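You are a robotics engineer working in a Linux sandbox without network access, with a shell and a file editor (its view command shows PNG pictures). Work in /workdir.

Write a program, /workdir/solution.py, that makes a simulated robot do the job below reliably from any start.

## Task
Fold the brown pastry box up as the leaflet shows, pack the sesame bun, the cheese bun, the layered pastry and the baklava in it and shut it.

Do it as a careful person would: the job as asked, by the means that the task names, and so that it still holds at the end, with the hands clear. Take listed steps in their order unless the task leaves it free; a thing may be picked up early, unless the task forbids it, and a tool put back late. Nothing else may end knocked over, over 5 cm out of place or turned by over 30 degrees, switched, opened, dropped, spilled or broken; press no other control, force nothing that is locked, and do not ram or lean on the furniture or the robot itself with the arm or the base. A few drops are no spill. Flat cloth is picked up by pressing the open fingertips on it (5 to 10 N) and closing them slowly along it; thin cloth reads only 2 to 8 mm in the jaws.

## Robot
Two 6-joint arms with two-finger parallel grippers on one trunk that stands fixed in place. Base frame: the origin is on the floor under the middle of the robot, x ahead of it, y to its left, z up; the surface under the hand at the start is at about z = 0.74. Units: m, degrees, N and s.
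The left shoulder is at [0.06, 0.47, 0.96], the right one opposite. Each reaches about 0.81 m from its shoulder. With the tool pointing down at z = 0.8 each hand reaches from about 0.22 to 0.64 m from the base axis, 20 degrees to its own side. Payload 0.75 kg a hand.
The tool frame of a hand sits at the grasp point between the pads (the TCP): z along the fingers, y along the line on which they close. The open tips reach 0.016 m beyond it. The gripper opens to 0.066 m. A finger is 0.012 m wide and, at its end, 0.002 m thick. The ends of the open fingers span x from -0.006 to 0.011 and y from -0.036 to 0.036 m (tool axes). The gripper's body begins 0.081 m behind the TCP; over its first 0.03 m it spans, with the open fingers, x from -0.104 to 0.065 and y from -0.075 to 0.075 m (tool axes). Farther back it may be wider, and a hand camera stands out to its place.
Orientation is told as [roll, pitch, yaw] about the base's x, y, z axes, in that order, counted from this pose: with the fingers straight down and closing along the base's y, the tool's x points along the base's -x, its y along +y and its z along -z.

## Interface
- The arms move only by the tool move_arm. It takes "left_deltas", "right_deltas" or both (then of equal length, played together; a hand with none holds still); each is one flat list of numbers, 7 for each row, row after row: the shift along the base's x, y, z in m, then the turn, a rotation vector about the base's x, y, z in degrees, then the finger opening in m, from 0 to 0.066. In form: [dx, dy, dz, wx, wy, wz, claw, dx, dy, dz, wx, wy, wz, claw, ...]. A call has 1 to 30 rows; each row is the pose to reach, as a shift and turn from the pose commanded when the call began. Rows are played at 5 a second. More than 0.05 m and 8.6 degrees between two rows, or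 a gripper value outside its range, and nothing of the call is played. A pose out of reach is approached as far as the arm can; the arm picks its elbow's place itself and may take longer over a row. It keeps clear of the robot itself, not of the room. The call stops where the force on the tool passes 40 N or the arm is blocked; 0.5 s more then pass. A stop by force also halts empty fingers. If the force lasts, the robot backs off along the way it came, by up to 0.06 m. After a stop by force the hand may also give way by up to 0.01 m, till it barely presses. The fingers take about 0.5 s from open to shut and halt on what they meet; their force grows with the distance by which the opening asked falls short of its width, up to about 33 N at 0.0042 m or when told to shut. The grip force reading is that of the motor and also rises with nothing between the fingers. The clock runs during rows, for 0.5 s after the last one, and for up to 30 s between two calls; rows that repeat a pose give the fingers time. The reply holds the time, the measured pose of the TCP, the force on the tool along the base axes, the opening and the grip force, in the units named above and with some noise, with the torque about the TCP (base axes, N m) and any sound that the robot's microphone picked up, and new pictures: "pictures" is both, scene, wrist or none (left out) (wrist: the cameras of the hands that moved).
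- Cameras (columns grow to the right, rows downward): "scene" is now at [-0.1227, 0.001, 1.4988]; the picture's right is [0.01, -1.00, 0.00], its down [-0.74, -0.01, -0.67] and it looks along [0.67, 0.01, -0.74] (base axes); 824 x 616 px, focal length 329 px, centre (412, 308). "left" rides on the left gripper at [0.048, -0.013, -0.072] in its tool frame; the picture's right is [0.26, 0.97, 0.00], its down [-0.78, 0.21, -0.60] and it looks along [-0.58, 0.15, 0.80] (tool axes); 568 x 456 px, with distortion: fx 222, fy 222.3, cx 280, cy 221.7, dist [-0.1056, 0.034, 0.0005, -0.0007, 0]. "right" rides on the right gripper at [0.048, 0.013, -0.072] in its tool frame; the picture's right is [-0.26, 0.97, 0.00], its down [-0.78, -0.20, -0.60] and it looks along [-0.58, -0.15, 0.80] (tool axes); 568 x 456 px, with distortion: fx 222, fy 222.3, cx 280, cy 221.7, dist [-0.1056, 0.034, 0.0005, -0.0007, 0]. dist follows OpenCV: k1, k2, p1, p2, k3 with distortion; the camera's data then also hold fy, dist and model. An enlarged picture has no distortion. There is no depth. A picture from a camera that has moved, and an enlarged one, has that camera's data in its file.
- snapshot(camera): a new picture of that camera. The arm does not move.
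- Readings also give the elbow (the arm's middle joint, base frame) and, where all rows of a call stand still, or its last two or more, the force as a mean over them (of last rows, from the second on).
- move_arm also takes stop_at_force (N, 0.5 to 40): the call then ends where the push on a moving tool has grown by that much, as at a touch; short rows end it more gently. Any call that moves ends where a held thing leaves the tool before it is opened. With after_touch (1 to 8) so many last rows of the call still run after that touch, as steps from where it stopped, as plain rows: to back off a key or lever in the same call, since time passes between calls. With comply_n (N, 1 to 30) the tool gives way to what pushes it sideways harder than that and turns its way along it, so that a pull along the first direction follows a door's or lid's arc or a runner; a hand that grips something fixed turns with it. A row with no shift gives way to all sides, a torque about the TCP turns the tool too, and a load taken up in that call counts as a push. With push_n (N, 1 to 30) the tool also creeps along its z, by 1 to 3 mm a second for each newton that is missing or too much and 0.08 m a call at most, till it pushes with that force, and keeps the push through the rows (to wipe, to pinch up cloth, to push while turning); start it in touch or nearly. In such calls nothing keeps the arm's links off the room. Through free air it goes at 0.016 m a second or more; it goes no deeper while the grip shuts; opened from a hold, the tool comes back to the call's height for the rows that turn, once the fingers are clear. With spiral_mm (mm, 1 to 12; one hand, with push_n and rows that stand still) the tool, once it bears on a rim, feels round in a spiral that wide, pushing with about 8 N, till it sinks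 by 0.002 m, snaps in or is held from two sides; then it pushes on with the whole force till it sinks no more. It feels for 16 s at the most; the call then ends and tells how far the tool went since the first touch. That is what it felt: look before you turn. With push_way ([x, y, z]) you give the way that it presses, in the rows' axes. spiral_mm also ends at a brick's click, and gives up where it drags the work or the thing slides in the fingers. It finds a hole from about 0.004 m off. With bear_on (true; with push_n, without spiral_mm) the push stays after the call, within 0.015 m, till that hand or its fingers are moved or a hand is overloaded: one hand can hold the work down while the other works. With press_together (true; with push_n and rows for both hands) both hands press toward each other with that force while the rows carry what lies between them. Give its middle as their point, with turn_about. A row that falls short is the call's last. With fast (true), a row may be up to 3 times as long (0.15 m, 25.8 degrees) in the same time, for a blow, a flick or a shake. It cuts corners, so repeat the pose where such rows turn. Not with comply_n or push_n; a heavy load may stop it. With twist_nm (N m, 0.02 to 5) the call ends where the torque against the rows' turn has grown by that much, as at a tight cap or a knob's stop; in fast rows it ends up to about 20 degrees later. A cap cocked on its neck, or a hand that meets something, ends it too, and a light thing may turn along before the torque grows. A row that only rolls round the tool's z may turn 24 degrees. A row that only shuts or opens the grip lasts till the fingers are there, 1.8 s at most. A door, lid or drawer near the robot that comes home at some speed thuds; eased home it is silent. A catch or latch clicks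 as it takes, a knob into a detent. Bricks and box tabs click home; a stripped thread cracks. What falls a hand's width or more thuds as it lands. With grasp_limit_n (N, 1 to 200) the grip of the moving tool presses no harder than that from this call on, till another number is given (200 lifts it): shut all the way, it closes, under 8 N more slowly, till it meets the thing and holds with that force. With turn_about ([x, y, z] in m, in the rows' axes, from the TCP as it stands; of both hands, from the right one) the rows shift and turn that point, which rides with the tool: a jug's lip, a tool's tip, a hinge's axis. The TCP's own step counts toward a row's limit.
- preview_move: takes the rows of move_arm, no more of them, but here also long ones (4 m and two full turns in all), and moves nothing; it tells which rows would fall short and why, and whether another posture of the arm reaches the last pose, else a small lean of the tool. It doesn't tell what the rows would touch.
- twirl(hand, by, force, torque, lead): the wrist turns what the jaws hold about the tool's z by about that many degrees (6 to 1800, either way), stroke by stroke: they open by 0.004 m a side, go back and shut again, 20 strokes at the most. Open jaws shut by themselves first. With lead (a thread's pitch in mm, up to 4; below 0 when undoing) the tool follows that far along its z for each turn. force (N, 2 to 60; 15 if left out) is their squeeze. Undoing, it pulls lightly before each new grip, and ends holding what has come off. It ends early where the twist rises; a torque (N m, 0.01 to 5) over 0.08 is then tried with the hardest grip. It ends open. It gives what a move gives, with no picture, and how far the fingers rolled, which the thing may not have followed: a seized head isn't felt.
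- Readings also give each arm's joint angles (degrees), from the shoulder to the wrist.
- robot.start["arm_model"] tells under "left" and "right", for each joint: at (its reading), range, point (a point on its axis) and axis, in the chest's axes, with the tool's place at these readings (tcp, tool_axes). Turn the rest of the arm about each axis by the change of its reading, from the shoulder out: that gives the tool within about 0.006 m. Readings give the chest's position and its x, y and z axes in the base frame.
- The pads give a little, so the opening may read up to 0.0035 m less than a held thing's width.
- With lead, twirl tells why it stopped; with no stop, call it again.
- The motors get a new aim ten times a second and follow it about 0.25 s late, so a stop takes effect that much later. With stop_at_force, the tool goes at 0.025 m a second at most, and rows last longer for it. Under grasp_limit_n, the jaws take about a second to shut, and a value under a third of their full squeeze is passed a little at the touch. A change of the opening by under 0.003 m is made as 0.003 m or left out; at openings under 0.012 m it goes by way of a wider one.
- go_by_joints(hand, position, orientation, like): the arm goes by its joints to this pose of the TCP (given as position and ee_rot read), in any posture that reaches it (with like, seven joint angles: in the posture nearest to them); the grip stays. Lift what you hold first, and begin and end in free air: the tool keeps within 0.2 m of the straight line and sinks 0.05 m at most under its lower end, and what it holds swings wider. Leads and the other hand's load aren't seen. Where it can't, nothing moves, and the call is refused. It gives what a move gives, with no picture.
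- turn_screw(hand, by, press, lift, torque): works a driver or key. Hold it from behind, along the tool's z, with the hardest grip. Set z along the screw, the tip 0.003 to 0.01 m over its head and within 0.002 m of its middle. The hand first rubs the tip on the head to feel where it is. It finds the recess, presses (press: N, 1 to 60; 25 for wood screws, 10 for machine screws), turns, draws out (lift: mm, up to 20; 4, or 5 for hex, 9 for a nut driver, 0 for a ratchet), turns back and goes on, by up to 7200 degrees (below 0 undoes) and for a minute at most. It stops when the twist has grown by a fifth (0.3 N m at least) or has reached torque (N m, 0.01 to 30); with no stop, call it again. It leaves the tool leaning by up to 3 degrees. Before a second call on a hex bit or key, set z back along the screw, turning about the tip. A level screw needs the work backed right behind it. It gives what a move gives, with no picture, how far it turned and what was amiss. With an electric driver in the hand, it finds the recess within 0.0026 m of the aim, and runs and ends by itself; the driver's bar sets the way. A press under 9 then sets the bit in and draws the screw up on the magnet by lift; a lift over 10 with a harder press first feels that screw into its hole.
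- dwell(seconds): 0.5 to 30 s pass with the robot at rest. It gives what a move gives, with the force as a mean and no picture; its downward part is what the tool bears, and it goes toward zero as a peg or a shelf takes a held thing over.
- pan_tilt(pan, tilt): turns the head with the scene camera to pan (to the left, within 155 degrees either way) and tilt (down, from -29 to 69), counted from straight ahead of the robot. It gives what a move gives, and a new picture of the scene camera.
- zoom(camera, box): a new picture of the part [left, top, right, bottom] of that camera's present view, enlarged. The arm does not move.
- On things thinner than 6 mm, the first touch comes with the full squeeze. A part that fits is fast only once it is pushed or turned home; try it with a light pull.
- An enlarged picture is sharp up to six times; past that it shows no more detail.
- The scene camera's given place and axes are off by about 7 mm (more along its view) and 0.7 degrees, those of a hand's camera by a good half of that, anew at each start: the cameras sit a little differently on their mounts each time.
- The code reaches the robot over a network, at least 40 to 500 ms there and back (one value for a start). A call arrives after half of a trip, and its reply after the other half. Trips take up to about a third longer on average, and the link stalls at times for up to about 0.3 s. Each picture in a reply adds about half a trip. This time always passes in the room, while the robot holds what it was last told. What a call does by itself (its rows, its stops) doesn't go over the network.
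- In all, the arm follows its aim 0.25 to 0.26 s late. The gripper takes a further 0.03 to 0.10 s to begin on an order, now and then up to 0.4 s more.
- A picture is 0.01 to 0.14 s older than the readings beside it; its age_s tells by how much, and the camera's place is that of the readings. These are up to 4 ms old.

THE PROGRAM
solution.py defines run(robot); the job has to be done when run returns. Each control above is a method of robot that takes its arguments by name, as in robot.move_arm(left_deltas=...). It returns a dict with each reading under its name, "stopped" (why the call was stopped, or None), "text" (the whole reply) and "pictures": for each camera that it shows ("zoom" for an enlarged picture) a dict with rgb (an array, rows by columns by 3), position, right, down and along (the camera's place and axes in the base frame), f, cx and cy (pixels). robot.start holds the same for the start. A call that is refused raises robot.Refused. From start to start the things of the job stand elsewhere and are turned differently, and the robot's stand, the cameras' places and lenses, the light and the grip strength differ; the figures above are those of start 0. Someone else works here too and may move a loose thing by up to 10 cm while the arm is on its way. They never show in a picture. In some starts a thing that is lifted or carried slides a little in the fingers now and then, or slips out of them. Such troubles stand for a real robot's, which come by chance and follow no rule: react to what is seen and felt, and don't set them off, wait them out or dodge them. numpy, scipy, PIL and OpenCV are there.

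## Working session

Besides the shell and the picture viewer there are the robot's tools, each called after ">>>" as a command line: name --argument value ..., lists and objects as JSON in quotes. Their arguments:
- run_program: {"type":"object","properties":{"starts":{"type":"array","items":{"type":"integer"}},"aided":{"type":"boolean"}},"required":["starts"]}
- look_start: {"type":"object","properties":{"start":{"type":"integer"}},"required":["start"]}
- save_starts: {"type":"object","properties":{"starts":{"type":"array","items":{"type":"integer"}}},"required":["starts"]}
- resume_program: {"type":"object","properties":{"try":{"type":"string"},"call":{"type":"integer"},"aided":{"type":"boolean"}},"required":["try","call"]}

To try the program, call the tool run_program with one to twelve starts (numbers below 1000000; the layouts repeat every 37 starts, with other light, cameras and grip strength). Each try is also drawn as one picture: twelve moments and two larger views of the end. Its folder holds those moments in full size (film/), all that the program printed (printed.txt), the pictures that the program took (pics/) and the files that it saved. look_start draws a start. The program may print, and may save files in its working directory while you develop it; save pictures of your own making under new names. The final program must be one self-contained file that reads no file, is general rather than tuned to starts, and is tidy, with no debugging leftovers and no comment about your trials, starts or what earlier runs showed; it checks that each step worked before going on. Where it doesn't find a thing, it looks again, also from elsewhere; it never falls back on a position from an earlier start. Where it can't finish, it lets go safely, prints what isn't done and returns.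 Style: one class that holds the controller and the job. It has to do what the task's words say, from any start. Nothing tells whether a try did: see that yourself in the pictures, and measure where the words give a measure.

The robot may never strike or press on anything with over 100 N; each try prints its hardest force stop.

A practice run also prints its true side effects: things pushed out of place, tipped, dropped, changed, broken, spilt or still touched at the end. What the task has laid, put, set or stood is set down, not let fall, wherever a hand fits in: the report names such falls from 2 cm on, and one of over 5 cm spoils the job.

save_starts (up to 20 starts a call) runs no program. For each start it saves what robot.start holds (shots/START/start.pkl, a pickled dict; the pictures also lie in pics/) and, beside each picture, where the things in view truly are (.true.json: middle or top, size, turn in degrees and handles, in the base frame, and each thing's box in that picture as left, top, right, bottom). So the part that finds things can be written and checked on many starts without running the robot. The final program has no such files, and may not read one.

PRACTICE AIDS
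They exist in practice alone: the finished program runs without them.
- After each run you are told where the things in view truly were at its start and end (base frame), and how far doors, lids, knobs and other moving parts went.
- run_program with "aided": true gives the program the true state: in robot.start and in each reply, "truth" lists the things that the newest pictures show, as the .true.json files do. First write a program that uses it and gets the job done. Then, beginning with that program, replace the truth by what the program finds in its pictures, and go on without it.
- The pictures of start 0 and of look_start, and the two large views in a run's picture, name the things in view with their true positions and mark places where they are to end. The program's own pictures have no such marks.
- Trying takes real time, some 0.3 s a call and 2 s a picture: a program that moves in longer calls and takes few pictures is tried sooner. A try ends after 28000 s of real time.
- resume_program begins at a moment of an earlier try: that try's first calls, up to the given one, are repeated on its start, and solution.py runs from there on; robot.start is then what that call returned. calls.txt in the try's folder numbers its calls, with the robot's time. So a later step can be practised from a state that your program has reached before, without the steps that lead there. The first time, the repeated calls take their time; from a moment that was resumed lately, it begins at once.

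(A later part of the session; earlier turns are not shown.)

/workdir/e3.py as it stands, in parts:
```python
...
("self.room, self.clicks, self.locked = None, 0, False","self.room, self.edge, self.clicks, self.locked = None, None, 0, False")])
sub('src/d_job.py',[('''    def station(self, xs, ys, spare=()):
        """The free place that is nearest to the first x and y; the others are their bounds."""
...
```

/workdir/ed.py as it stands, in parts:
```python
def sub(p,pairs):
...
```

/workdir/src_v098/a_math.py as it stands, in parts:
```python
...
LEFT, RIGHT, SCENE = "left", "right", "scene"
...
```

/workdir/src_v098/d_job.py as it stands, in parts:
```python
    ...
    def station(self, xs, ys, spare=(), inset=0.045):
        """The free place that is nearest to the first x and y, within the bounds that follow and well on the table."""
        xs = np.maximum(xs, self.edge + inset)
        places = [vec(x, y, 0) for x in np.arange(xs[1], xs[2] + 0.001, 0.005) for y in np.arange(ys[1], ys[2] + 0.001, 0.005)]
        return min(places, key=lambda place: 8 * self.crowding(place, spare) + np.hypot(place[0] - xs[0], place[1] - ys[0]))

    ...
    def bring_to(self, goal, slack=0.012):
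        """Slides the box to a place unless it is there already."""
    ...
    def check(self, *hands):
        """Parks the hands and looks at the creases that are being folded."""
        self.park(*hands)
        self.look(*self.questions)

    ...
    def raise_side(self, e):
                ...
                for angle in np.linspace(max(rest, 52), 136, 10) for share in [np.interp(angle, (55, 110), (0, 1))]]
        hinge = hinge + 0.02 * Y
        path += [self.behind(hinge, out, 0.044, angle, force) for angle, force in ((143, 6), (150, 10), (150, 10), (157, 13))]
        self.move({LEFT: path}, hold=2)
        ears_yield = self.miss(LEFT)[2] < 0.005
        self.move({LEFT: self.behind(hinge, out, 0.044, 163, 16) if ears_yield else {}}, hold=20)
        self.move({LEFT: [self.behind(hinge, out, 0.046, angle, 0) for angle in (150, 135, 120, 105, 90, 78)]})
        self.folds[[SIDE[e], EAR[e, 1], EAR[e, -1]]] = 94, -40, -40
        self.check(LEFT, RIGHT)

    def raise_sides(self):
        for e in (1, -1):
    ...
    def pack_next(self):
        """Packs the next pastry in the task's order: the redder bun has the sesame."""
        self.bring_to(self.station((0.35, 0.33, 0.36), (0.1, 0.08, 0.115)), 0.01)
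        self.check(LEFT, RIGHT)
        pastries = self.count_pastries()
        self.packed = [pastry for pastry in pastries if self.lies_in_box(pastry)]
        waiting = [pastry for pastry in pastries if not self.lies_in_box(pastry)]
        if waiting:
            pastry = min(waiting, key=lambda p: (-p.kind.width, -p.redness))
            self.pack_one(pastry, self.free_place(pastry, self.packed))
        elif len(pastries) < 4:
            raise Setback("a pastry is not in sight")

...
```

```bash
cd /workdir && cat src/c_ctrl.py
```

```text
class Setback(Exception):
    """A step did not go as planned."""


class PastryBoxJob:
    """Drives both arms in calibrated coordinates and does the job."""

    def __init__(self, robot):
        self.robot = robot
        self.reading = dict(robot.start)
        self.head = robot.start["pictures"][SCENE]
        self.joint_offset = {hand: np.zeros(6) for hand in MIRROR}
        self.mount = {camera: np.zeros(6) for camera in (LEFT, RIGHT, SCENE)}
        self.box, self.folds, self.questions = None, np.zeros(PANEL_COUNT), ()
        self.room, self.edge, self.clicks, self.locked = None, None, 0, False
        self.packed, self.unfinished_carries = [], 0
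        self.hands = {hand: SimpleNamespace(finger=0, lag=np.zeros(6), push=NONE) for hand in MIRROR}
        for hand, state in self.hands.items():
            self.take_up(hand)
            state.sent = state.sent[0], TOOL_DOWN

    # ------------------------------------------------------------ motion

    def call(self, control, **arguments):
        try:
            reply = getattr(self.robot, control)(**arguments)
        except self.robot.Refused as refusal:
            raise Setback(f"{control} was refused: {refusal}") from None
        self.reading.update(reply)
        self.clicks += sum(line.count("click") for line in reply["text"].splitlines() if "heard" in line)
        return reply

    def told_pose(self, hand):
        R = Rotation.from_euler("xyz", self.reading[hand + "_ee_rot"], degrees=True).as_matrix() @ TOOL_DOWN
        return np.array(self.reading[hand + "_position"]), R

    def joints(self, hand):
        coarse = np.radians(self.reading[hand + "_joint angles"])[[0, 1, 3, 4, 5, 6]]
        q = inverse(hand, *self.told_pose(hand), coarse)
        return coarse if q is None else q

    def gap(self, hand):
        return self.reading[hand + "_grip_width"]

    def tip_in_tool(self, hand, gap):
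        """The steered point: the end of one finger's inner face, or midway between the two."""
        return vec(TIP_X, self.hands[hand].finger * gap / 2, TIP_Z)

    def tip(self, hand):
        p, R = forward(hand, self.joints(hand) + self.joint_offset[hand])
        return p + R @ self.tip_in_tool(hand, self.gap(hand))

    def miss(self, hand):
        """How far the tip is from where it was sent."""
        return self.tip(hand) - self.hands[hand].p

    def steer_finger(self, hand, finger):
        state = self.hands[hand]
        state.p = state.p + state.R[:, 1] * (finger - state.finger) * state.gap / 2
        state.finger = finger

    def resting_command(self, hand):
        """The command that keeps the hand where it is; the robot falls back on it after a stop."""
        q = self.joints(hand)
        return forward(hand, q if self.pressing(hand) else q - 0.85 * sag(hand, q))

    def pressing(self, hand):
        return self.hands[hand].push[2] < -8

    def take_up(self, hand, sent=None):
        """Goes on from where the hand is."""
        state = self.hands[hand]
        state.sent = sent or self.resting_command(hand)
        state.p, state.R = self.tip(hand), forward(hand, self.joints(hand) + self.joint_offset[hand])[1]
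        state.q, state.gap, state.push = self.joints(hand), self.gap(hand), NONE

    def posture(self, hand, p, R, gap, near=None):
        """Joint readings that put the tip at p, None if the arm has none."""
        q = inverse(hand, p - R @ self.tip_in_tool(hand, gap), R, near)
        if q is None:
            return None
        q = q - self.joint_offset[hand]
        return q if ((q > JOINT_RANGE[:, 0]) & (q < JOINT_RANGE[:, 1])).all() else None

    def eased(self, hand, p, R, gap):
        """The orientation, leaned toward the shoulder if the arm cannot reach p otherwise."""
        axis = unit(np.cross(R[:, 2], p - shoulder(hand)))
        for angle in range(0, 40, 2):
            tried = turn(axis * angle) @ R
            if wrist_reach(hand, p, tried) < 0.595 and self.posture(hand, p, tried, gap) is not None:
                return tried
        return R

    def spread_out(self, paths, step, twist):
        """Fills the paths in with small steps, the same number for each hand."""
        keys = ("p", "R", "gap", "push")
        rows = {hand: [{key: getattr(self.hands[hand], key) for key in keys}] for hand in paths}
        for k in range(max(map(len, paths.values()))):
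            legs = {hand: (rows[hand][-1], {**rows[hand][-1], **path[min(k, len(path) - 1)]})
                    for hand, path in paths.items()}
            count = max(max(np.linalg.norm(b["p"] - a["p"]) / step, np.linalg.norm(turn_between(b["R"], a["R"])) / twist)
                        for a, b in legs.values())
            count = max(1, int(np.ceil(count - 1e-6)))
            for hand, (a, b) in legs.items():
                for share in np.arange(1, count + 1) / count:
                    row = {key: a[key] * (1 - share) + b[key] * share for key in ("p", "gap", "push")}
                    rows[hand].append({**row, "R": turn(turn_between(b["R"], a["R"]) * share) @ a["R"]})
        return {hand: path[1:] for hand, path in rows.items()}

    def commands(self, hand, rows):
        """Poses to command so that the soft joints reach the rows and press with the rows' push."""
        state, out = self.hands[hand], []
        last, lag = state.q, state.lag
        for row in rows:
            q = self.posture(hand, row["p"], row["R"], row["gap"], last)
            if q is None or row["p"][2] < TABLE - 0.006:
                raise Setback(f"the {hand} hand cannot go to {np.round(row['p'], 3)}")
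            lag, last = np.clip(lag + (q - last) / np.radians(0.25), -1, 1), q
            give = jacobian(hand, q, self.tip_in_tool(hand, row["gap"])).T @ row["push"] / JOINT_STIFFNESS
            droop = sag(hand, q)
            lead = (JOINT_FRICTION + FRICTION_PER_SAG * np.abs(droop)) * lag
            out.append((*forward(hand, q - droop + lead + give), row["gap"]))
        return out, dict(rows[-1], q=last, lag=lag)

    def move(self, paths, step=0.03, twist=7, hold=0, **options):
        """Moves the hands along lists of waypoints, each with any of p, R, gap and push, and stays hold rows."""
        paths = {hand: [path] if isinstance(path, dict) else path for hand, path in paths.items()}
        rows = {hand: path + path[-1:] * hold for hand, path in self.spread_out(paths, step, twist).items()}
        planned = {hand: self.commands(hand, path) for hand, path in rows.items()}
        reply = self.play([dict(zip(rows, poses)) for poses in zip(*(poses for poses, _ in planned.values()))], **options)
        for hand, (_, reached) in planned.items():
            vars(self.hands[hand]).update(reached)
        return reply

    def within_limits(self, goals):
        """The commands with more of them in between wherever a step is longer than the robot allows."""
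        rows = [{hand: self.hands[hand].sent for hand in goals[0]}]
        for goal in goals:
            legs = {hand: (p, R, goal[hand][0] - p, turn_between(goal[hand][1], R)) for hand, (p, R, *_) in rows[-1].items()}
            count = 1 + int(max(max(np.linalg.norm(leg[2]) / 0.048, np.linalg.norm(leg[3]) / 8.3) for leg in legs.values()))
            rows += [{hand: (p + shift * share, turn(twist * share) @ R, goal[hand][2])
                      for hand, (p, R, shift, twist) in legs.items()} for share in np.arange(1, count + 1) / count]
        return rows[1:]

    def play(self, goals, pictures=None, carrying=False, **options):
        """Sends the commands; card that slips from between the fingers halts the robot but is no reason to end."""
        while goals:
            goals = self.within_limits(goals)
            batch, goals = goals[:30], goals[30:]
            for hand in batch[0]:
                p0, R0 = self.hands[hand].sent
                options[hand + "_deltas"] = [float(x) for p, R, gap in (row[hand] for row in batch)
                                             for x in (*(p - p0), *turn_between(R, R0), np.clip(gap, 0, FULL_GAP))]
            if pictures and not goals:
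                options["pictures"] = pictures
            reply = self.call("move_arm", **options)
            slipped = re.search(r"row (\d+).*left the tool", reply["stopped"] or "")
            if slipped and not carrying:
                resting = {hand: (*state.sent, state.gap) for hand, state in self.hands.items()}
                goals = [{**resting, **row} for row in batch[int(slipped[1]) - 1:] + goals]
                for hand, state in self.hands.items():
                    state.sent = self.resting_command(hand)
            elif reply["stopped"]:
                for hand in MIRROR:
                    self.take_up(hand)
                raise Setback(f"the arm was stopped: {reply['stopped']}")
            else:
                for hand, (p, R, _) in batch[-1].items():
                    self.hands[hand].sent = p, R
                if max(map(float, re.findall(r"short by ([\d.]+) m", reply["text"])), default=0) > 0.008:
                    for hand in batch[-1]:
                        self.take_up(hand, self.hands[hand].sent)
                    raise Setback("the arm fell short")
        return reply

    def settle(self, hand):
        """In free air: where the hand comes to rest shows how far the robot's commanded pose is from the one on record."""
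        state = self.hands[hand]
        (p, R), (goal, axes) = self.told_pose(hand), forward(hand, state.q)
        gain = 1 if np.linalg.norm(p - goal) > 0.003 else 0.5
        state.sent = state.sent[0] + gain * (p - goal), turn(gain * turn_between(R, axes)) @ state.sent[1]

    def travel(self, goals, hold=1, **options):
        """Long moves through free air, evenly in the joints and never lower than their ends."""
        paths = {}
        for hand, goal in goals.items():
            state = self.hands[hand]
            goal = {"R": state.R, "gap": state.gap, **goal}
            q = self.posture(hand, goal["p"], goal["R"], goal["gap"])
            if q is None:
                raise Setback(f"the {hand} hand cannot reach {np.round(goal['p'], 3)}")
            paths[hand] = []
            count = 2 + int(np.abs(q - state.q).max() / np.radians(7))
            for share in np.arange(1, count + 1) / count:
                p, R = forward(hand, state.q + (q - state.q) * share + self.joint_offset[hand])
                p = p + R @ self.tip_in_tool(hand, goal["gap"])
                p[2] = max(p[2], min(state.p[2], goal["p"][2]))
                paths[hand].append(dict(p=p, R=R, gap=goal["gap"], push=NONE))
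        reply = self.move(paths, step=0.047, twist=8.2, hold=hold, **options)
        for hand in goals:
            self.settle(hand)
        return reply

    def clear_height(self, hand):
        """The height at which a hand passes over all that is on its side of the table."""
        card = card_points(self.box, self.folds) if self.box is not None else np.zeros((1, 3))
        near = card[:, 2] if hand == LEFT else card[card[:, 1] < card[:, 1].min() + 0.18, 2]
        return max(TABLE + 0.1, near.max() + 0.04)

    def lift(self, *hands):
        """Takes the hands straight up, with the jaws a little open so that no card comes along."""
        paths = {}
        for hand in hands:
            state = self.hands[hand]
            up, gap = vec(*state.p[:2], max(state.p[2], self.clear_height(hand))), max(state.gap, 0.012)
            paths[hand] = [dict(push=NONE), dict(p=up, R=self.eased(hand, up, state.R, gap), gap=gap)]
        self.move(paths)

    def park(self, *hands):
        """Takes the hands out of the way and out of the head camera's view of the work."""
        spots = {hand: vec(0.3, -0.52 * MIRROR[hand], TABLE + 0.29) for hand in hands}
        hands = [hand for hand in hands if np.linalg.norm(self.hands[hand].p - spots[hand]) > 0.04]
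        low = [hand for hand in hands if self.hands[hand].p[2] < self.clear_height(hand) - 0.005]
        if low:
            self.lift(*low)
        for hand in hands:
            self.steer_finger(hand, 0)
        if hands:
            self.travel({hand: dict(p=spots[hand], R=self.leaning(0, 0, 45, False)) for hand in hands})

    def let_go(self):
        """Frees both hands from whatever they hold or press on, the upper one first, and parks them."""
        for hand, state in sorted(self.hands.items(), key=lambda item: -item[1].p[2]):
            for back in (0.03, 0.0, 0.0):
                try:
                    if state.p[2] < self.clear_height(hand):
                        self.steer_finger(hand, 0)
                        opened = min(FULL_GAP, max(state.gap, self.gap(hand) + 0.014))
                        self.move({hand: [dict(push=NONE), dict(gap=opened), {}, dict(p=state.p - back * state.R[:, 2])]})
                    self.park(hand)
                    break
                except Setback:
                    continue

    # ------------------------------------------------------------ the box's frame

    def at(self, x, y, z=0.0):
        return apply(self.box, vec(x, y, z))

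    def way(self, x, y, z=0.0):
        return self.box[:3, :3] @ vec(x, y, z)

    def in_box(self, p):
        return (p - self.box[:3, 3]) @ self.box[:3, :3]

    def leaning(self, to_x, to_y, facing, in_box=True):
        """Tool orientation with the wrist leaning toward X and Y and the hand's camera facing a bearing."""
        c, s = cos_sin(facing)
        R = tool_axes(-vec(*np.tan(np.radians([to_x, to_y])), 1), vec(-s, c, 0))
        return self.box[:3, :3] @ R if in_box else R

    def reaching(self, hand, points, facing, lean=(0, 0), reach=0.575):
        """The orientation with the least added lean toward the shoulder that brings all points within reach."""
        toward = unit((shoulder(hand) - np.mean(points, 0))[:2]) @ self.box[:2, :2]
        for extra in np.arange(0, 0.7, 0.025):
            R = self.leaning(*np.degrees(np.arctan(np.tan(np.radians(lean)) + extra * toward)), facing)
            if wrist_reach(hand, np.array(points), R) < reach:
                return R
        raise Setback(f"the box is out of the {hand} hand's reach")

    def tip_clearance(self, hand, R):
        """How far the lowest corner of the fingertip lies below the steered point."""
        finger = self.hands[hand].finger
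        thickness = abs(R[2, 1]) if finger == 0 else max(0, -finger * R[2, 1])
        return abs(R[2, 0]) * TIP_HALF_WIDTH + thickness * TIP_THICKNESS

    # ------------------------------------------------------------ seeing

    def camera_pose(self, view, joint_offset, mount):
        pose = view.told @ nudge(mount)
        if view.camera == SCENE:
            return pose
        true, told = (rigid(*forward(view.camera, view.q + offset)[::-1]) for offset in (joint_offset, 0))
        return true @ np.linalg.inv(told) @ pose

    def view(self, camera, picture):
        view = make_view(picture)
        view.camera, view.q = camera, None if camera == SCENE else self.joints(camera)
        view.pose = self.camera_pose(view, self.joint_offset.get(camera), self.mount[camera])
        return view

    def hand_view(self, hand):
        return self.view(hand, self.call("snapshot", camera=hand)["pictures"][hand])

    def scene_view(self, points):
        """An enlarged picture of the head camera that shows all the points."""
        head = self.view(SCENE, self.head)
        pixels, size = project(head, points), np.array(head.rgb.shape[1::-1])
        half = np.minimum(((pixels.max(0) - pixels.min(0)) / size).max() / 2 * size + 12, size / 2)
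        middle = np.clip((pixels.max(0) + pixels.min(0)) / 2, half, size - half)
        window = [int(x) for x in (*(middle - half), *(middle + half))]
        return self.view(SCENE, self.call("zoom", camera=SCENE, box=window)["pictures"]["zoom"])

    def area_view(self, middle, span):
        return self.scene_view(np.array([(middle[0] + x, middle[1] + y, TABLE) for x in (-span, span) for y in (-span, span)]))

    def box_view(self, questions=()):
        states = [{}] + [states[k] for states in questions for k in (0, len(states) // 2, -1)]
        return self.scene_view(np.vstack([card_points(self.box, with_angles(self.folds, state)) for state in states]))

    def turn_head(self, pan=8, tilt=54):
        self.head = self.call("pan_tilt", pan=pan, tilt=tilt)["pictures"][SCENE]
        return self.view(SCENE, self.head)

    def find_blank(self):
        """Finds the flat blank anywhere on the table and returns a close view of it with the fit."""
        for pan, tilt in ((8, 54), (25, 45), (-15, 45)):
            view = self.turn_head(pan, tilt)
            fits = [fit_box([view], pose, self.folds, (0.01, 0.01, 0.01, 0.5, 0.5, 3), reaches=(6, 4, 3, 3))
                    for pose in search_box(view, flat_pose(0.45, 0.1, 0), self.folds, 0.42, range(-90, 91, 2))]
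            self.box = max(fits, key=lambda fit: fit.hits).pose
            view = self.box_view()
            fit = fit_box([view], self.box, self.folds, (0.02, 0.02, 0.02, 2, 2, 3))
            if fit.quality > 0.6:
                self.box = flat_pose(*place_of(fit.pose))
                return view, fit
        raise Setback("the flat box is not in sight")

    def look(self, *questions, hands=()):
        """Brings the box's place up to date, and its creases as far as they are asked about."""
        views = [self.box_view(questions)] + [self.hand_view(hand) for hand in hands]
        fit = fit_state(views, self.box, self.folds, questions)
        if fit.quality < 0.66:
            wide = self.area_view(self.at(0, 0.05), 0.4)
            models = [self.folds] + [sure_part(self.folds, questions)] * bool(questions)
            found = max((fit_on_table([wide], pose, model) for model in models
                         for pose in search_box(wide, self.box, model, 0.15, range(-44, 45, 2))), key=lambda fit: fit.hits)
            if apart(found.pose, fit.pose) > 0.003:
                self.box = found.pose
                views[0] = self.box_view(questions)
                fit = max(fit, fit_state(views, self.box, self.folds, questions), key=lambda fit: fit.quality)
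        if fit.quality < 0.45:
            raise Setback("the box is not in sight")
        self.box, self.folds = fit.pose, fit.folds
        return fit

    # ------------------------------------------------------------ calibration

    def calibrate(self):
        """Finds the joints' offsets and the cameras' places from pictures of the blank in several postures."""
        postures = {LEFT: [(0, 0, 90), (-25, 0, 45), (20, 0, 0), (0, 30, -30), (0, 0, -90), (0, -20, 10)],
                    RIGHT: [(-10, -25, 90), (0, -5, 80), (-30, -10, 55), (-20, -35, 35), (15, -20, 5), (-5, -30, -25)]}
        self.park(LEFT, RIGHT)
        view, fit = self.find_blank()
        shots = [self.measure_shot(view, fit)]
        for hand, over in ((LEFT, -0.03), (RIGHT, -0.13)):
            for to_x, to_y, facing in postures[hand]:
                R, p = self.leaning(to_x, to_y, facing, False), self.at(0, over, 0.13)
                p[0] = np.clip(p[0], 0.33, 0.40)
                while wrist_reach(hand, p, R) > 0.575:
                    p[1] -= 0.01 * MIRROR[hand]
                reply = self.travel({hand: dict(p=p, R=R, gap=FULL_GAP)}, hold=2, pictures="wrist")
                view = self.view(hand, reply["pictures"][hand])
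                fit = self.fit_loosely(view, self.tip(hand))
                if fit.quality > 0.74 and fit.hits > 60:
                    shots.append(self.measure_shot(view, fit))
                    self.solve_calibration(shots)
            self.park(hand)
            if sum(shot.view.camera == hand for shot in shots) < 4:
                raise Setback(f"the {hand} hand's camera does not see the flat box")
            before = self.box
            self.look()
            if apart(before, self.box) > 0.006:
                raise Setback("the flat box has been moved")
        head = self.view(SCENE, self.head)
        self.room, self.edge = free_room(head, self.box), front_edge(head)

    def fit_loosely(self, view, tip):
        """Fits the blank to a picture of a hand whose pose may be some degrees and centimetres off."""
        best, places = None, [self.box] + search_box(view, self.box, self.folds, 0.05, range(-8, 9, 2))
        tilts = [turn(sign * 3 * axis) for axis in (X, Y, Z) for sign in (1, -1)]
        for start in places + [rigid(tilt, tip - tilt @ tip) @ place for tilt in tilts for place in places[:2]]:
            fit = fit_box([view], start, self.folds, (0.02, 0.02, 0.02, 6, 6, 6), reaches=(20, 14, 10, 7, 5, 3, 3))
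            if best is None or fit.hits > best.hits:
                best = fit
            if best.quality > 0.9:
                break
        return best

    @staticmethod
    def measure_shot(view, fit):
        """The blank's pose before the camera, with weights that allow for what the model leaves out."""
        lever = np.radians(np.cross(np.eye(3), fit.pose[:3, 3] - view.pose[:3, 3]).T)
        carry = np.block([[np.eye(3), lever], [np.zeros((3, 3)), np.eye(3)]])
        covariance = fit.covariance + carry @ np.diag([0.0004] * 3 + [0.1 * (view.camera != SCENE)] * 3) ** 2 @ carry.T
        return SimpleNamespace(view=view, seen=fit.pose, then=view.pose, weights=np.linalg.inv(np.linalg.cholesky(covariance)))

    def solve_calibration(self, shots):
        joint_spread = np.radians([0.6, 0.8, 0.8, 2.2, 2.2, 2.2])
        hand_spread, scene_spread = [0.003] * 3 + [0.35] * 3, [0.006, 0.006, 0.01, 0.6, 0.6, 0.6]
        spread = np.r_[joint_spread, joint_spread, hand_spread, hand_spread, scene_spread]

        def unpack(x):
            parts = (x[:30] * spread).reshape(5, 6)
            return (dict(zip((LEFT, RIGHT), parts)), dict(zip((LEFT, RIGHT, SCENE), parts[2:])),
                    self.box @ nudge(vec(x[30] / 100, x[31] / 100, 0, 0, 0, x[32])))

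        def misfit(x):
            offsets, mounts, box = unpack(x)
            out = [x[:30]]
            for shot in shots:
                camera = shot.view.camera
                seen = shot.then @ np.linalg.inv(self.camera_pose(shot.view, offsets.get(camera), mounts[camera])) @ box
                out.append(shot.weights @ np.r_[seen[:3, 3] - shot.seen[:3, 3], turn_between(seen[:3, :3], shot.seen[:3, :3])])
            return np.concatenate(out)

        solution = least_squares(misfit, np.zeros(33), loss="soft_l1", f_scale=2)
        self.joint_offset, self.mount, self.box = unpack(solution.x)
        for hand, state in self.hands.items():
            self.take_up(hand, state.sent)
        return solution
```

```bash
cd /workdir && python3 - <<'E'
from ed import sub
sub('src/d_job.py',[("""        self.bring_to(self.station((0.35, 0.33, 0.36), (0.1, 0.08, 0.115)), 0.01)
        self.check(LEFT, RIGHT)
        pastries""","""        self.check(LEFT, RIGHT)
        self.bring_to(self.station((0.35, 0.33, 0.36), (0.1, 0.08, 0.115)), 0.01)
        pastries""")])
E
cat src/[a-z]_*.py > solution.py && python3 unused.py; python3 -m py_compile solution.py && cp solution.py final_v099.py && cp -r src src_v099 && wc solution.py && sed -n 1,330p src/a_math.py
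```

```text
once: ['__init__']
lines 1765 longest 139
 1765 11379 93508 solution.py
"""Folds the pastry box as its leaflet shows, packs the four pastries and shuts the lid.

The hands and cameras are first calibrated on the flat blank. After that a hinged model of the box is
fitted to the pictures after every step, and all motions are laid out in the box's frame: origin in the
middle of its floor, Y toward the lid, X toward the far side wall. Units are m, N and degrees; only
joint angles are in radians.
"""
import re
from types import SimpleNamespace

import cv2
import numpy as np
from scipy.ndimage import maximum_filter
from scipy.optimize import least_squares, minimize
from scipy.spatial.distance import cdist
from scipy.spatial.transform import Rotation

LEFT, RIGHT, SCENE = "left", "right", "scene"
MIRROR = {LEFT: -1, RIGHT: 1}
X, Y, Z = np.eye(3)
NONE = np.zeros(3)
TABLE = 0.74
PLATFORM_X, PLATFORM_Z = 0.18, 0.833      # front edge and top of the plate that carries the arms


# ---------------------------------------------------------------- geometry

def vec(*values):
    return np.array(values, float)


def unit(v):
    return np.asarray(v, float) / np.linalg.norm(v)


def cos_sin(degrees):
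    return np.cos(np.radians(degrees)), np.sin(np.radians(degrees))


def turn(rotvec):
    return Rotation.from_rotvec(rotvec, degrees=True).as_matrix()


def turn_between(to, start):
    return Rotation.from_matrix(to @ start.T).as_rotvec(degrees=True)


def about_y(a):
    return np.array([[np.cos(a), 0, np.sin(a)], [0, 1, 0], [-np.sin(a), 0, np.cos(a)]])


def about_z(a):
    return np.array([[np.cos(a), -np.sin(a), 0], [np.sin(a), np.cos(a), 0], [0, 0, 1]])


def tool_axes(along, closing):
    """Tool orientation with the fingers along one direction and closing as nearly as can be along another."""
    z = unit(along)
    y = unit(closing - z * (closing @ z))
    return np.column_stack([np.cross(y, z), y, z])


def rigid(R, p):
    T = np.eye(4)
    T[:3, :3], T[:3, 3] = R, p
    return T


def nudge(six):
    """Rigid motion given as a shift and a rotation vector."""
    return rigid(turn(six[3:]), six[:3])


def flat_pose(x, y, yaw):
    return rigid(turn(yaw * Z), vec(x, y, TABLE))


def yaw_of(pose):
    return np.degrees(np.arctan2(pose[1, 0], pose[0, 0]))


def place_of(pose):
    return vec(*pose[:2, 3], yaw_of(pose))


def apart(a, b):
    """How far two poses of the box lie apart, a turn counting as at the ends of the blank."""
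    x, y, yaw = place_of(np.linalg.inv(a) @ b)
    return max(np.hypot(x, y), np.radians(abs(yaw)) * 0.2)


def apply(T, points):
    return points @ T[:3, :3].T + T[:3, 3]


# ---------------------------------------------------------------- arm model

TOOL_DOWN = np.diag([-1.0, 1.0, -1.0])
UPPER_ARM, FOREARM, WRIST_TO_TCP = vec(0.06, 0, 0.3), 0.3, 0.1997
JOINT_RANGE = np.radians([[-175, 175], [-104, 70], [2, 178], [-175, 175], [-105, 126], [-175, 175]])
JOINT_FRICTION = np.radians([0.24, 0.03, 0.29, 0.1, 0.05, 0.27])    # lag behind the command
FRICTION_PER_SAG = vec(0, 0.53, 0.34, 0, 0, 0)                      # further lag under load
JOINT_SAG = np.radians([0, 2.64, 1.47, 5.71, 3.12, 0])              # per metre of the hand's lever
JOINT_STIFFNESS = vec(70, 250, 200, 60, 90, 10)                     # N m per radian
STIFFEST = 3000                                                     # N per metre, for a hand close to its shoulder
TIP_X, TIP_Z, TIP_HALF_WIDTH, TIP_THICKNESS = 0.003, 0.015, 0.005, 0.002
FULL_GAP = 0.066
CREEP = 1.2                                                         # way of a dragging fingertip per way of the card
HAND_CORNERS = np.array([(x, side * y, -behind) for side in (1, -1) for x, y, behind in (      # from the tip
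    (0.033, 0.075, 0.097), (-0.033, 0.075, 0.097), (0.065, 0.022, 0.088), (-0.104, 0.023, 0.105), (-0.104, 0.023, 0.16))])


def shoulder(hand):
    return vec(0.06, -0.47 * MIRROR[hand], 0.96)


def forward(hand, q):
    """TCP position and orientation at the given joint angles."""
    m = MIRROR[hand]
    waist = about_z(m * q[0])
    forearm = waist @ about_y(q[1] + q[2])
    R = forearm @ about_z(m * q[3]) @ about_y(q[4]) @ about_z(m * q[5])
    return shoulder(hand) + waist @ about_y(q[1]) @ UPPER_ARM + forearm[:, 2] * FOREARM + R[:, 2] * WRIST_TO_TCP, R


def inverse(hand, p, R, near=None):
    """Joint angles for a TCP pose, with the wrist as near as can be to a given posture; None if out of reach."""
    m = MIRROR[hand]
    wrist = p - R[:, 2] * WRIST_TO_TCP - shoulder(hand)
    upper, kink = np.linalg.norm(UPPER_ARM), np.arctan2(UPPER_ARM[0], UPPER_ARM[2])
    if np.linalg.norm(wrist) > upper + FOREARM:
        return None
    waist = np.arctan2(wrist[1], wrist[0])
    elbow = np.arccos((wrist @ wrist - upper ** 2 - FOREARM ** 2) / (2 * upper * FOREARM))
    pitch = np.arctan2(np.hypot(*wrist[:2]), wrist[2])
    pitch -= np.arctan2(FOREARM * np.sin(elbow), upper + FOREARM * np.cos(elbow))
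    M = (about_z(waist) @ about_y(pitch + elbow)).T @ R
    q = vec(m * waist, pitch - kink, elbow + kink, m * np.arctan2(M[1, 2], M[0, 2]),
            np.arccos(np.clip(M[2, 2], -1, 1)), m * np.arctan2(M[2, 1], -M[2, 0]))
    if near is None:
        return q
    flipped = q + [0, 0, 0, np.pi, -2 * q[4], np.pi]
    options = [near + (c - near + np.pi) % (2 * np.pi) - np.pi for c in (q, flipped)]
    return min(options, key=lambda c: np.abs(c - near).sum())


def wrist_reach(hand, tip, R):
    return np.linalg.norm(tip - R[:, 2] * (WRIST_TO_TCP + TIP_Z) - shoulder(hand), axis=-1).max()


def clear_of_platform(tip, R):
    corners = tip + HAND_CORNERS @ R.T
    return ((corners[:, 0] > PLATFORM_X + 0.015) | (corners[:, 2] > PLATFORM_Z + 0.02)).all()


def jacobian(hand, q, point):
    """Velocity of a point of the tool for each joint."""
    m = MIRROR[hand]
    waist = about_z(m * q[0])
    forearm = waist @ about_y(q[1] + q[2])
    p, R = forward(hand, q)
    base, wrist = shoulder(hand), p - R[:, 2] * WRIST_TO_TCP
    axes = [m * Z, waist[:, 1], waist[:, 1], m * forearm[:, 2], (forearm @ about_z(m * q[3]))[:, 1], m * R[:, 2]]
    pivots = [base, base, wrist - forearm[:, 2] * FOREARM, wrist, wrist, wrist]
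    return np.cross(axes, p + R @ point - np.array(pivots)).T


def sag(hand, q):
    return -JOINT_SAG * jacobian(hand, q, -0.12 * Z)[2]


# ---------------------------------------------------------------- box model

CARD = 0.003
SIDE_X, END_Y, EAR_Y, WALL = 0.0865, 0.0915, 0.0884, 0.053
LID_X, LID_START, LID_END = 0.083, 0.1445, 0.319
(FLOOR, FRONT, TOP, INNER, BACK, LID, FLAP), PANEL_COUNT = range(7), 15
SIDE, WING = {1: 7, -1: 8}, {1: 9, -1: 10}
EAR = {(1, -1): 11, (1, 1): 12, (-1, -1): 13, (-1, 1): 14}


def blank_panels():
    """For each panel: its parent, a point on its crease, the way it extends from there and its outline."""
    def mirrored(half):
        return half + [(-x, y) for x, y in half[::-1]]

    panels = {
        FLOOR: (None, (0, 0), (0, 0), mirrored([(SIDE_X, -END_Y), (SIDE_X, END_Y)])),
        FRONT: (FLOOR, (0, -END_Y), (0, -1), mirrored([(0.088, -END_Y), (0.088, -0.1445)])),
        TOP: (FRONT, (0, -0.1445), (0, -1), mirrored([(0.0845, -0.1445), (0.0845, -0.152)])),
        INNER: (TOP, (0, -0.152), (0, -1), mirrored([(0.0845, -0.152), (0.0815, -0.2035), (0.065, -0.2035),
                                                    (0.0635, -0.2065), (0.0325, -0.2065), (0.031, -0.2035)])),
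        BACK: (FLOOR, (0, END_Y), (0, 1), mirrored([(0.087, END_Y), (0.087, LID_START)])),
        LID: (BACK, (0, LID_START), (0, 1), mirrored([(LID_X, LID_START), (LID_X, LID_END)])),
        FLAP: (LID, (0, LID_END), (0, 1), mirrored([(0.0785, LID_END), (0.0665, 0.365)]))}
    side = [(SIDE_X, -EAR_Y), (0.14, -EAR_Y), (0.14, EAR_Y), (SIDE_X, EAR_Y)]
    wing = [(LID_X, 0.1513), (0.091, 0.153), (0.101, 0.16), (0.111, 0.17), (0.12, 0.184), (0.129, 0.201),
            (0.129, 0.2955), (LID_X, 0.313)]
    ear = [(0.0905, EAR_Y), (0.1385, EAR_Y), (0.1385, 0.129), (0.1295, 0.149), (0.0905, 0.149)]
    for e in (1, -1):
        panels[SIDE[e]] = (FLOOR, (e * SIDE_X, 0), (e, 0), [(e * x, y) for x, y in side])
        panels[WING[e]] = (LID, (e * LID_X, 0), (e, 0), [(e * x, y) for x, y in wing])
        for f in (1, -1):
            panels[EAR[e, f]] = (SIDE[e], (0, f * EAR_Y), (0, f), [(e * x, f * y) for x, y in ear])
    return [panels[i] for i in range(PANEL_COUNT)]


PANELS = blank_panels()
SLOTS = [[(e * x, y) for x, y in ((0.03, -0.0872), (0.0665, -0.0872), (0.0665, -0.0832), (0.03, -0.0832))]
         for e in (1, -1)]
OUTLINES = [(i, panel[3]) for i, panel in enumerate(PANELS)] + [(-1, slot) for slot in SLOTS]
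MAP_CORNER, MAP_SCALE = vec(-0.175, -0.25), 2000


def panel_map():
    labels = np.full((1300, 700), -1, np.int16)
    for i, outline in OUTLINES:
        corners = np.round((np.array(outline) - MAP_CORNER) * MAP_SCALE * 16 - 8).astype(np.int32)
        cv2.fillPoly(labels, [corners], i, shift=4)
    return labels


PANEL_MAP = panel_map()


def panel_at(xy):
    """The panel at points of the flat blank, -1 beside it."""
    cell = np.nan_to_num((xy - MAP_CORNER) * MAP_SCALE).astype(int)
    return PANEL_MAP[np.clip(cell[..., 1], 0, 1299), np.clip(cell[..., 0], 0, 699)]


def edge_samples():
    """Points along all cuts and creases of the blank."""
    rows = []
    for i, outline in OUTLINES:
        i, outline = max(i, FLOOR), np.array(outline)
        for a, b in zip(outline, np.roll(outline, -1, 0)):
            count, along = int(np.linalg.norm(b - a) / 0.005), unit(b - a)
            for share in (np.arange(count) + 0.5) / max(count, 1):
                p, out = a + (b - a) * share, vec(along[1], -along[0])
                out = out if panel_at(p - out * 0.001) == i else -out
                beyond = panel_at(p + out * 0.0007)
                if beyond < 0 or beyond == PANELS[i][0]:
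                    rows.append((*p, *along, *out, i, beyond >= 0))
    rows = np.array(rows)
    return SimpleNamespace(at=rows[:, :2], along=rows[:, 2:4], out=rows[:, 4:6], panel=rows[:, 6].astype(int),
                           crease=rows[:, 7] > 0)


EDGES = edge_samples()


def panel_poses(pose, folds):
    """For each panel the motion that takes its place in the flat blank (mid-card) to its present one."""
    poses = [pose @ rigid(np.eye(3), Z * CARD / 2)]
    for (parent, crease, way, _), angle in zip(PANELS[1:], folds[1:]):
        crease, way, (c, s) = vec(*crease, 0), vec(*way, 0), cos_sin(angle)
        R = np.eye(3) + (c - 1) * (np.outer(way, way) + np.outer(Z, Z)) + s * (np.outer(Z, way) - np.outer(way, Z))
        poses.append(poses[parent] @ rigid(R, crease - R @ crease))
    return np.array(poses)


def card_points(pose, folds):
    T = panel_poses(pose, folds)[EDGES.panel]
    return np.einsum("nij,nj->ni", T[:, :3, :2], EDGES.at) + T[:, :3, 3]


def angles_of(panel, low, high):
    """The states of one crease that a picture has to decide between."""
    return [{panel: angle} for angle in range(low, high + 1, 3)]


def lid_angles(low, high):
    """States of the back wall and the lid, with the lid between two angles to the table."""
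    return [{BACK: back, LID: rise - back} for rise in np.arange(low, high, 1.5) for back in range(0, 97, 6)
            if -8 <= rise - back <= max(45, rise - 60) and back >= rise - 96]


def front_angles(fronts, rolled):
    """States of the front wall and of the two creases that are rolled over it."""
    return [{FRONT: front, TOP: top, INNER: inner} for front in fronts for top, inner in rolled]


# ---------------------------------------------------------------- pictures

def make_view(picture):
    """A picture with its camera as the robot tells it, made ready for finding edges."""
    u, _, v = np.linalg.svd(np.array([picture["right"], picture["down"], picture["along"]], float).T)
    told = rigid(u @ v, picture["position"])
    rgb = np.ascontiguousarray(picture["rgb"][..., :3])
    log, red, lens = np.log(cv2.GaussianBlur(rgb.astype(np.float32), (0, 0), 0.8) + 12), rgb[..., 0], picture.get("dist")
    robot = np.maximum(patches((yellowness(log) < 0.27) & (red < 130), 7), patches(red < 50, 23))
    return SimpleNamespace(
        told=told, pose=told, rgb=rgb, log=log, black=patches(red < 36, 7), hidden=robot,
        focal=vec(picture["f"], picture.get("fy") or picture["f"]), centre=vec(picture["cx"], picture["cy"]) - 0.5,
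        lens=np.zeros(5) if lens is None else np.array(lens, float))


def patches(mask, width):
    """The parts of a mask that are at least so many pixels wide, with a margin."""
    return cv2.dilate(cv2.morphologyEx(mask.astype(np.float32), cv2.MORPH_OPEN, np.ones((width, width))), np.ones((9, 9)))


def project(view, points):
    d = (points - view.pose[:3, 3]) @ view.pose[:3, :3]
    depth = np.maximum(d[..., 2], 1e-3)
    x, y = d[..., 0] / depth, d[..., 1] / depth
    r = np.minimum(x * x + y * y, 4.0)
    k1, k2, p1, p2, k3 = view.lens
    radial = 1 + r * (k1 + r * (k2 + r * k3))
    bent = [x * radial + 2 * p1 * x * y + p2 * (r + 2 * x * x), y * radial + p1 * (r + 2 * y * y) + 2 * p2 * x * y]
    return np.stack(bent, -1) * view.focal + view.centre


def sample(image, pixels, outside=0):
    pixels = pixels.astype(np.float32)
    return cv2.remap(image, pixels[..., 0], pixels[..., 1], cv2.INTER_LINEAR,
                     borderMode=cv2.BORDER_CONSTANT, borderValue=outside)


def yellowness(log):
    return (log[..., 0] + log[..., 1]) / 2 - log[..., 2]


def contrast_of(step):
    """Strength of a step in log colour; a change of hue counts more than one of brightness."""
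    grey = step.mean(-1)
    return np.sqrt(grey ** 2 + 4 * ((step - grey[..., None]) ** 2).sum(-1))
```

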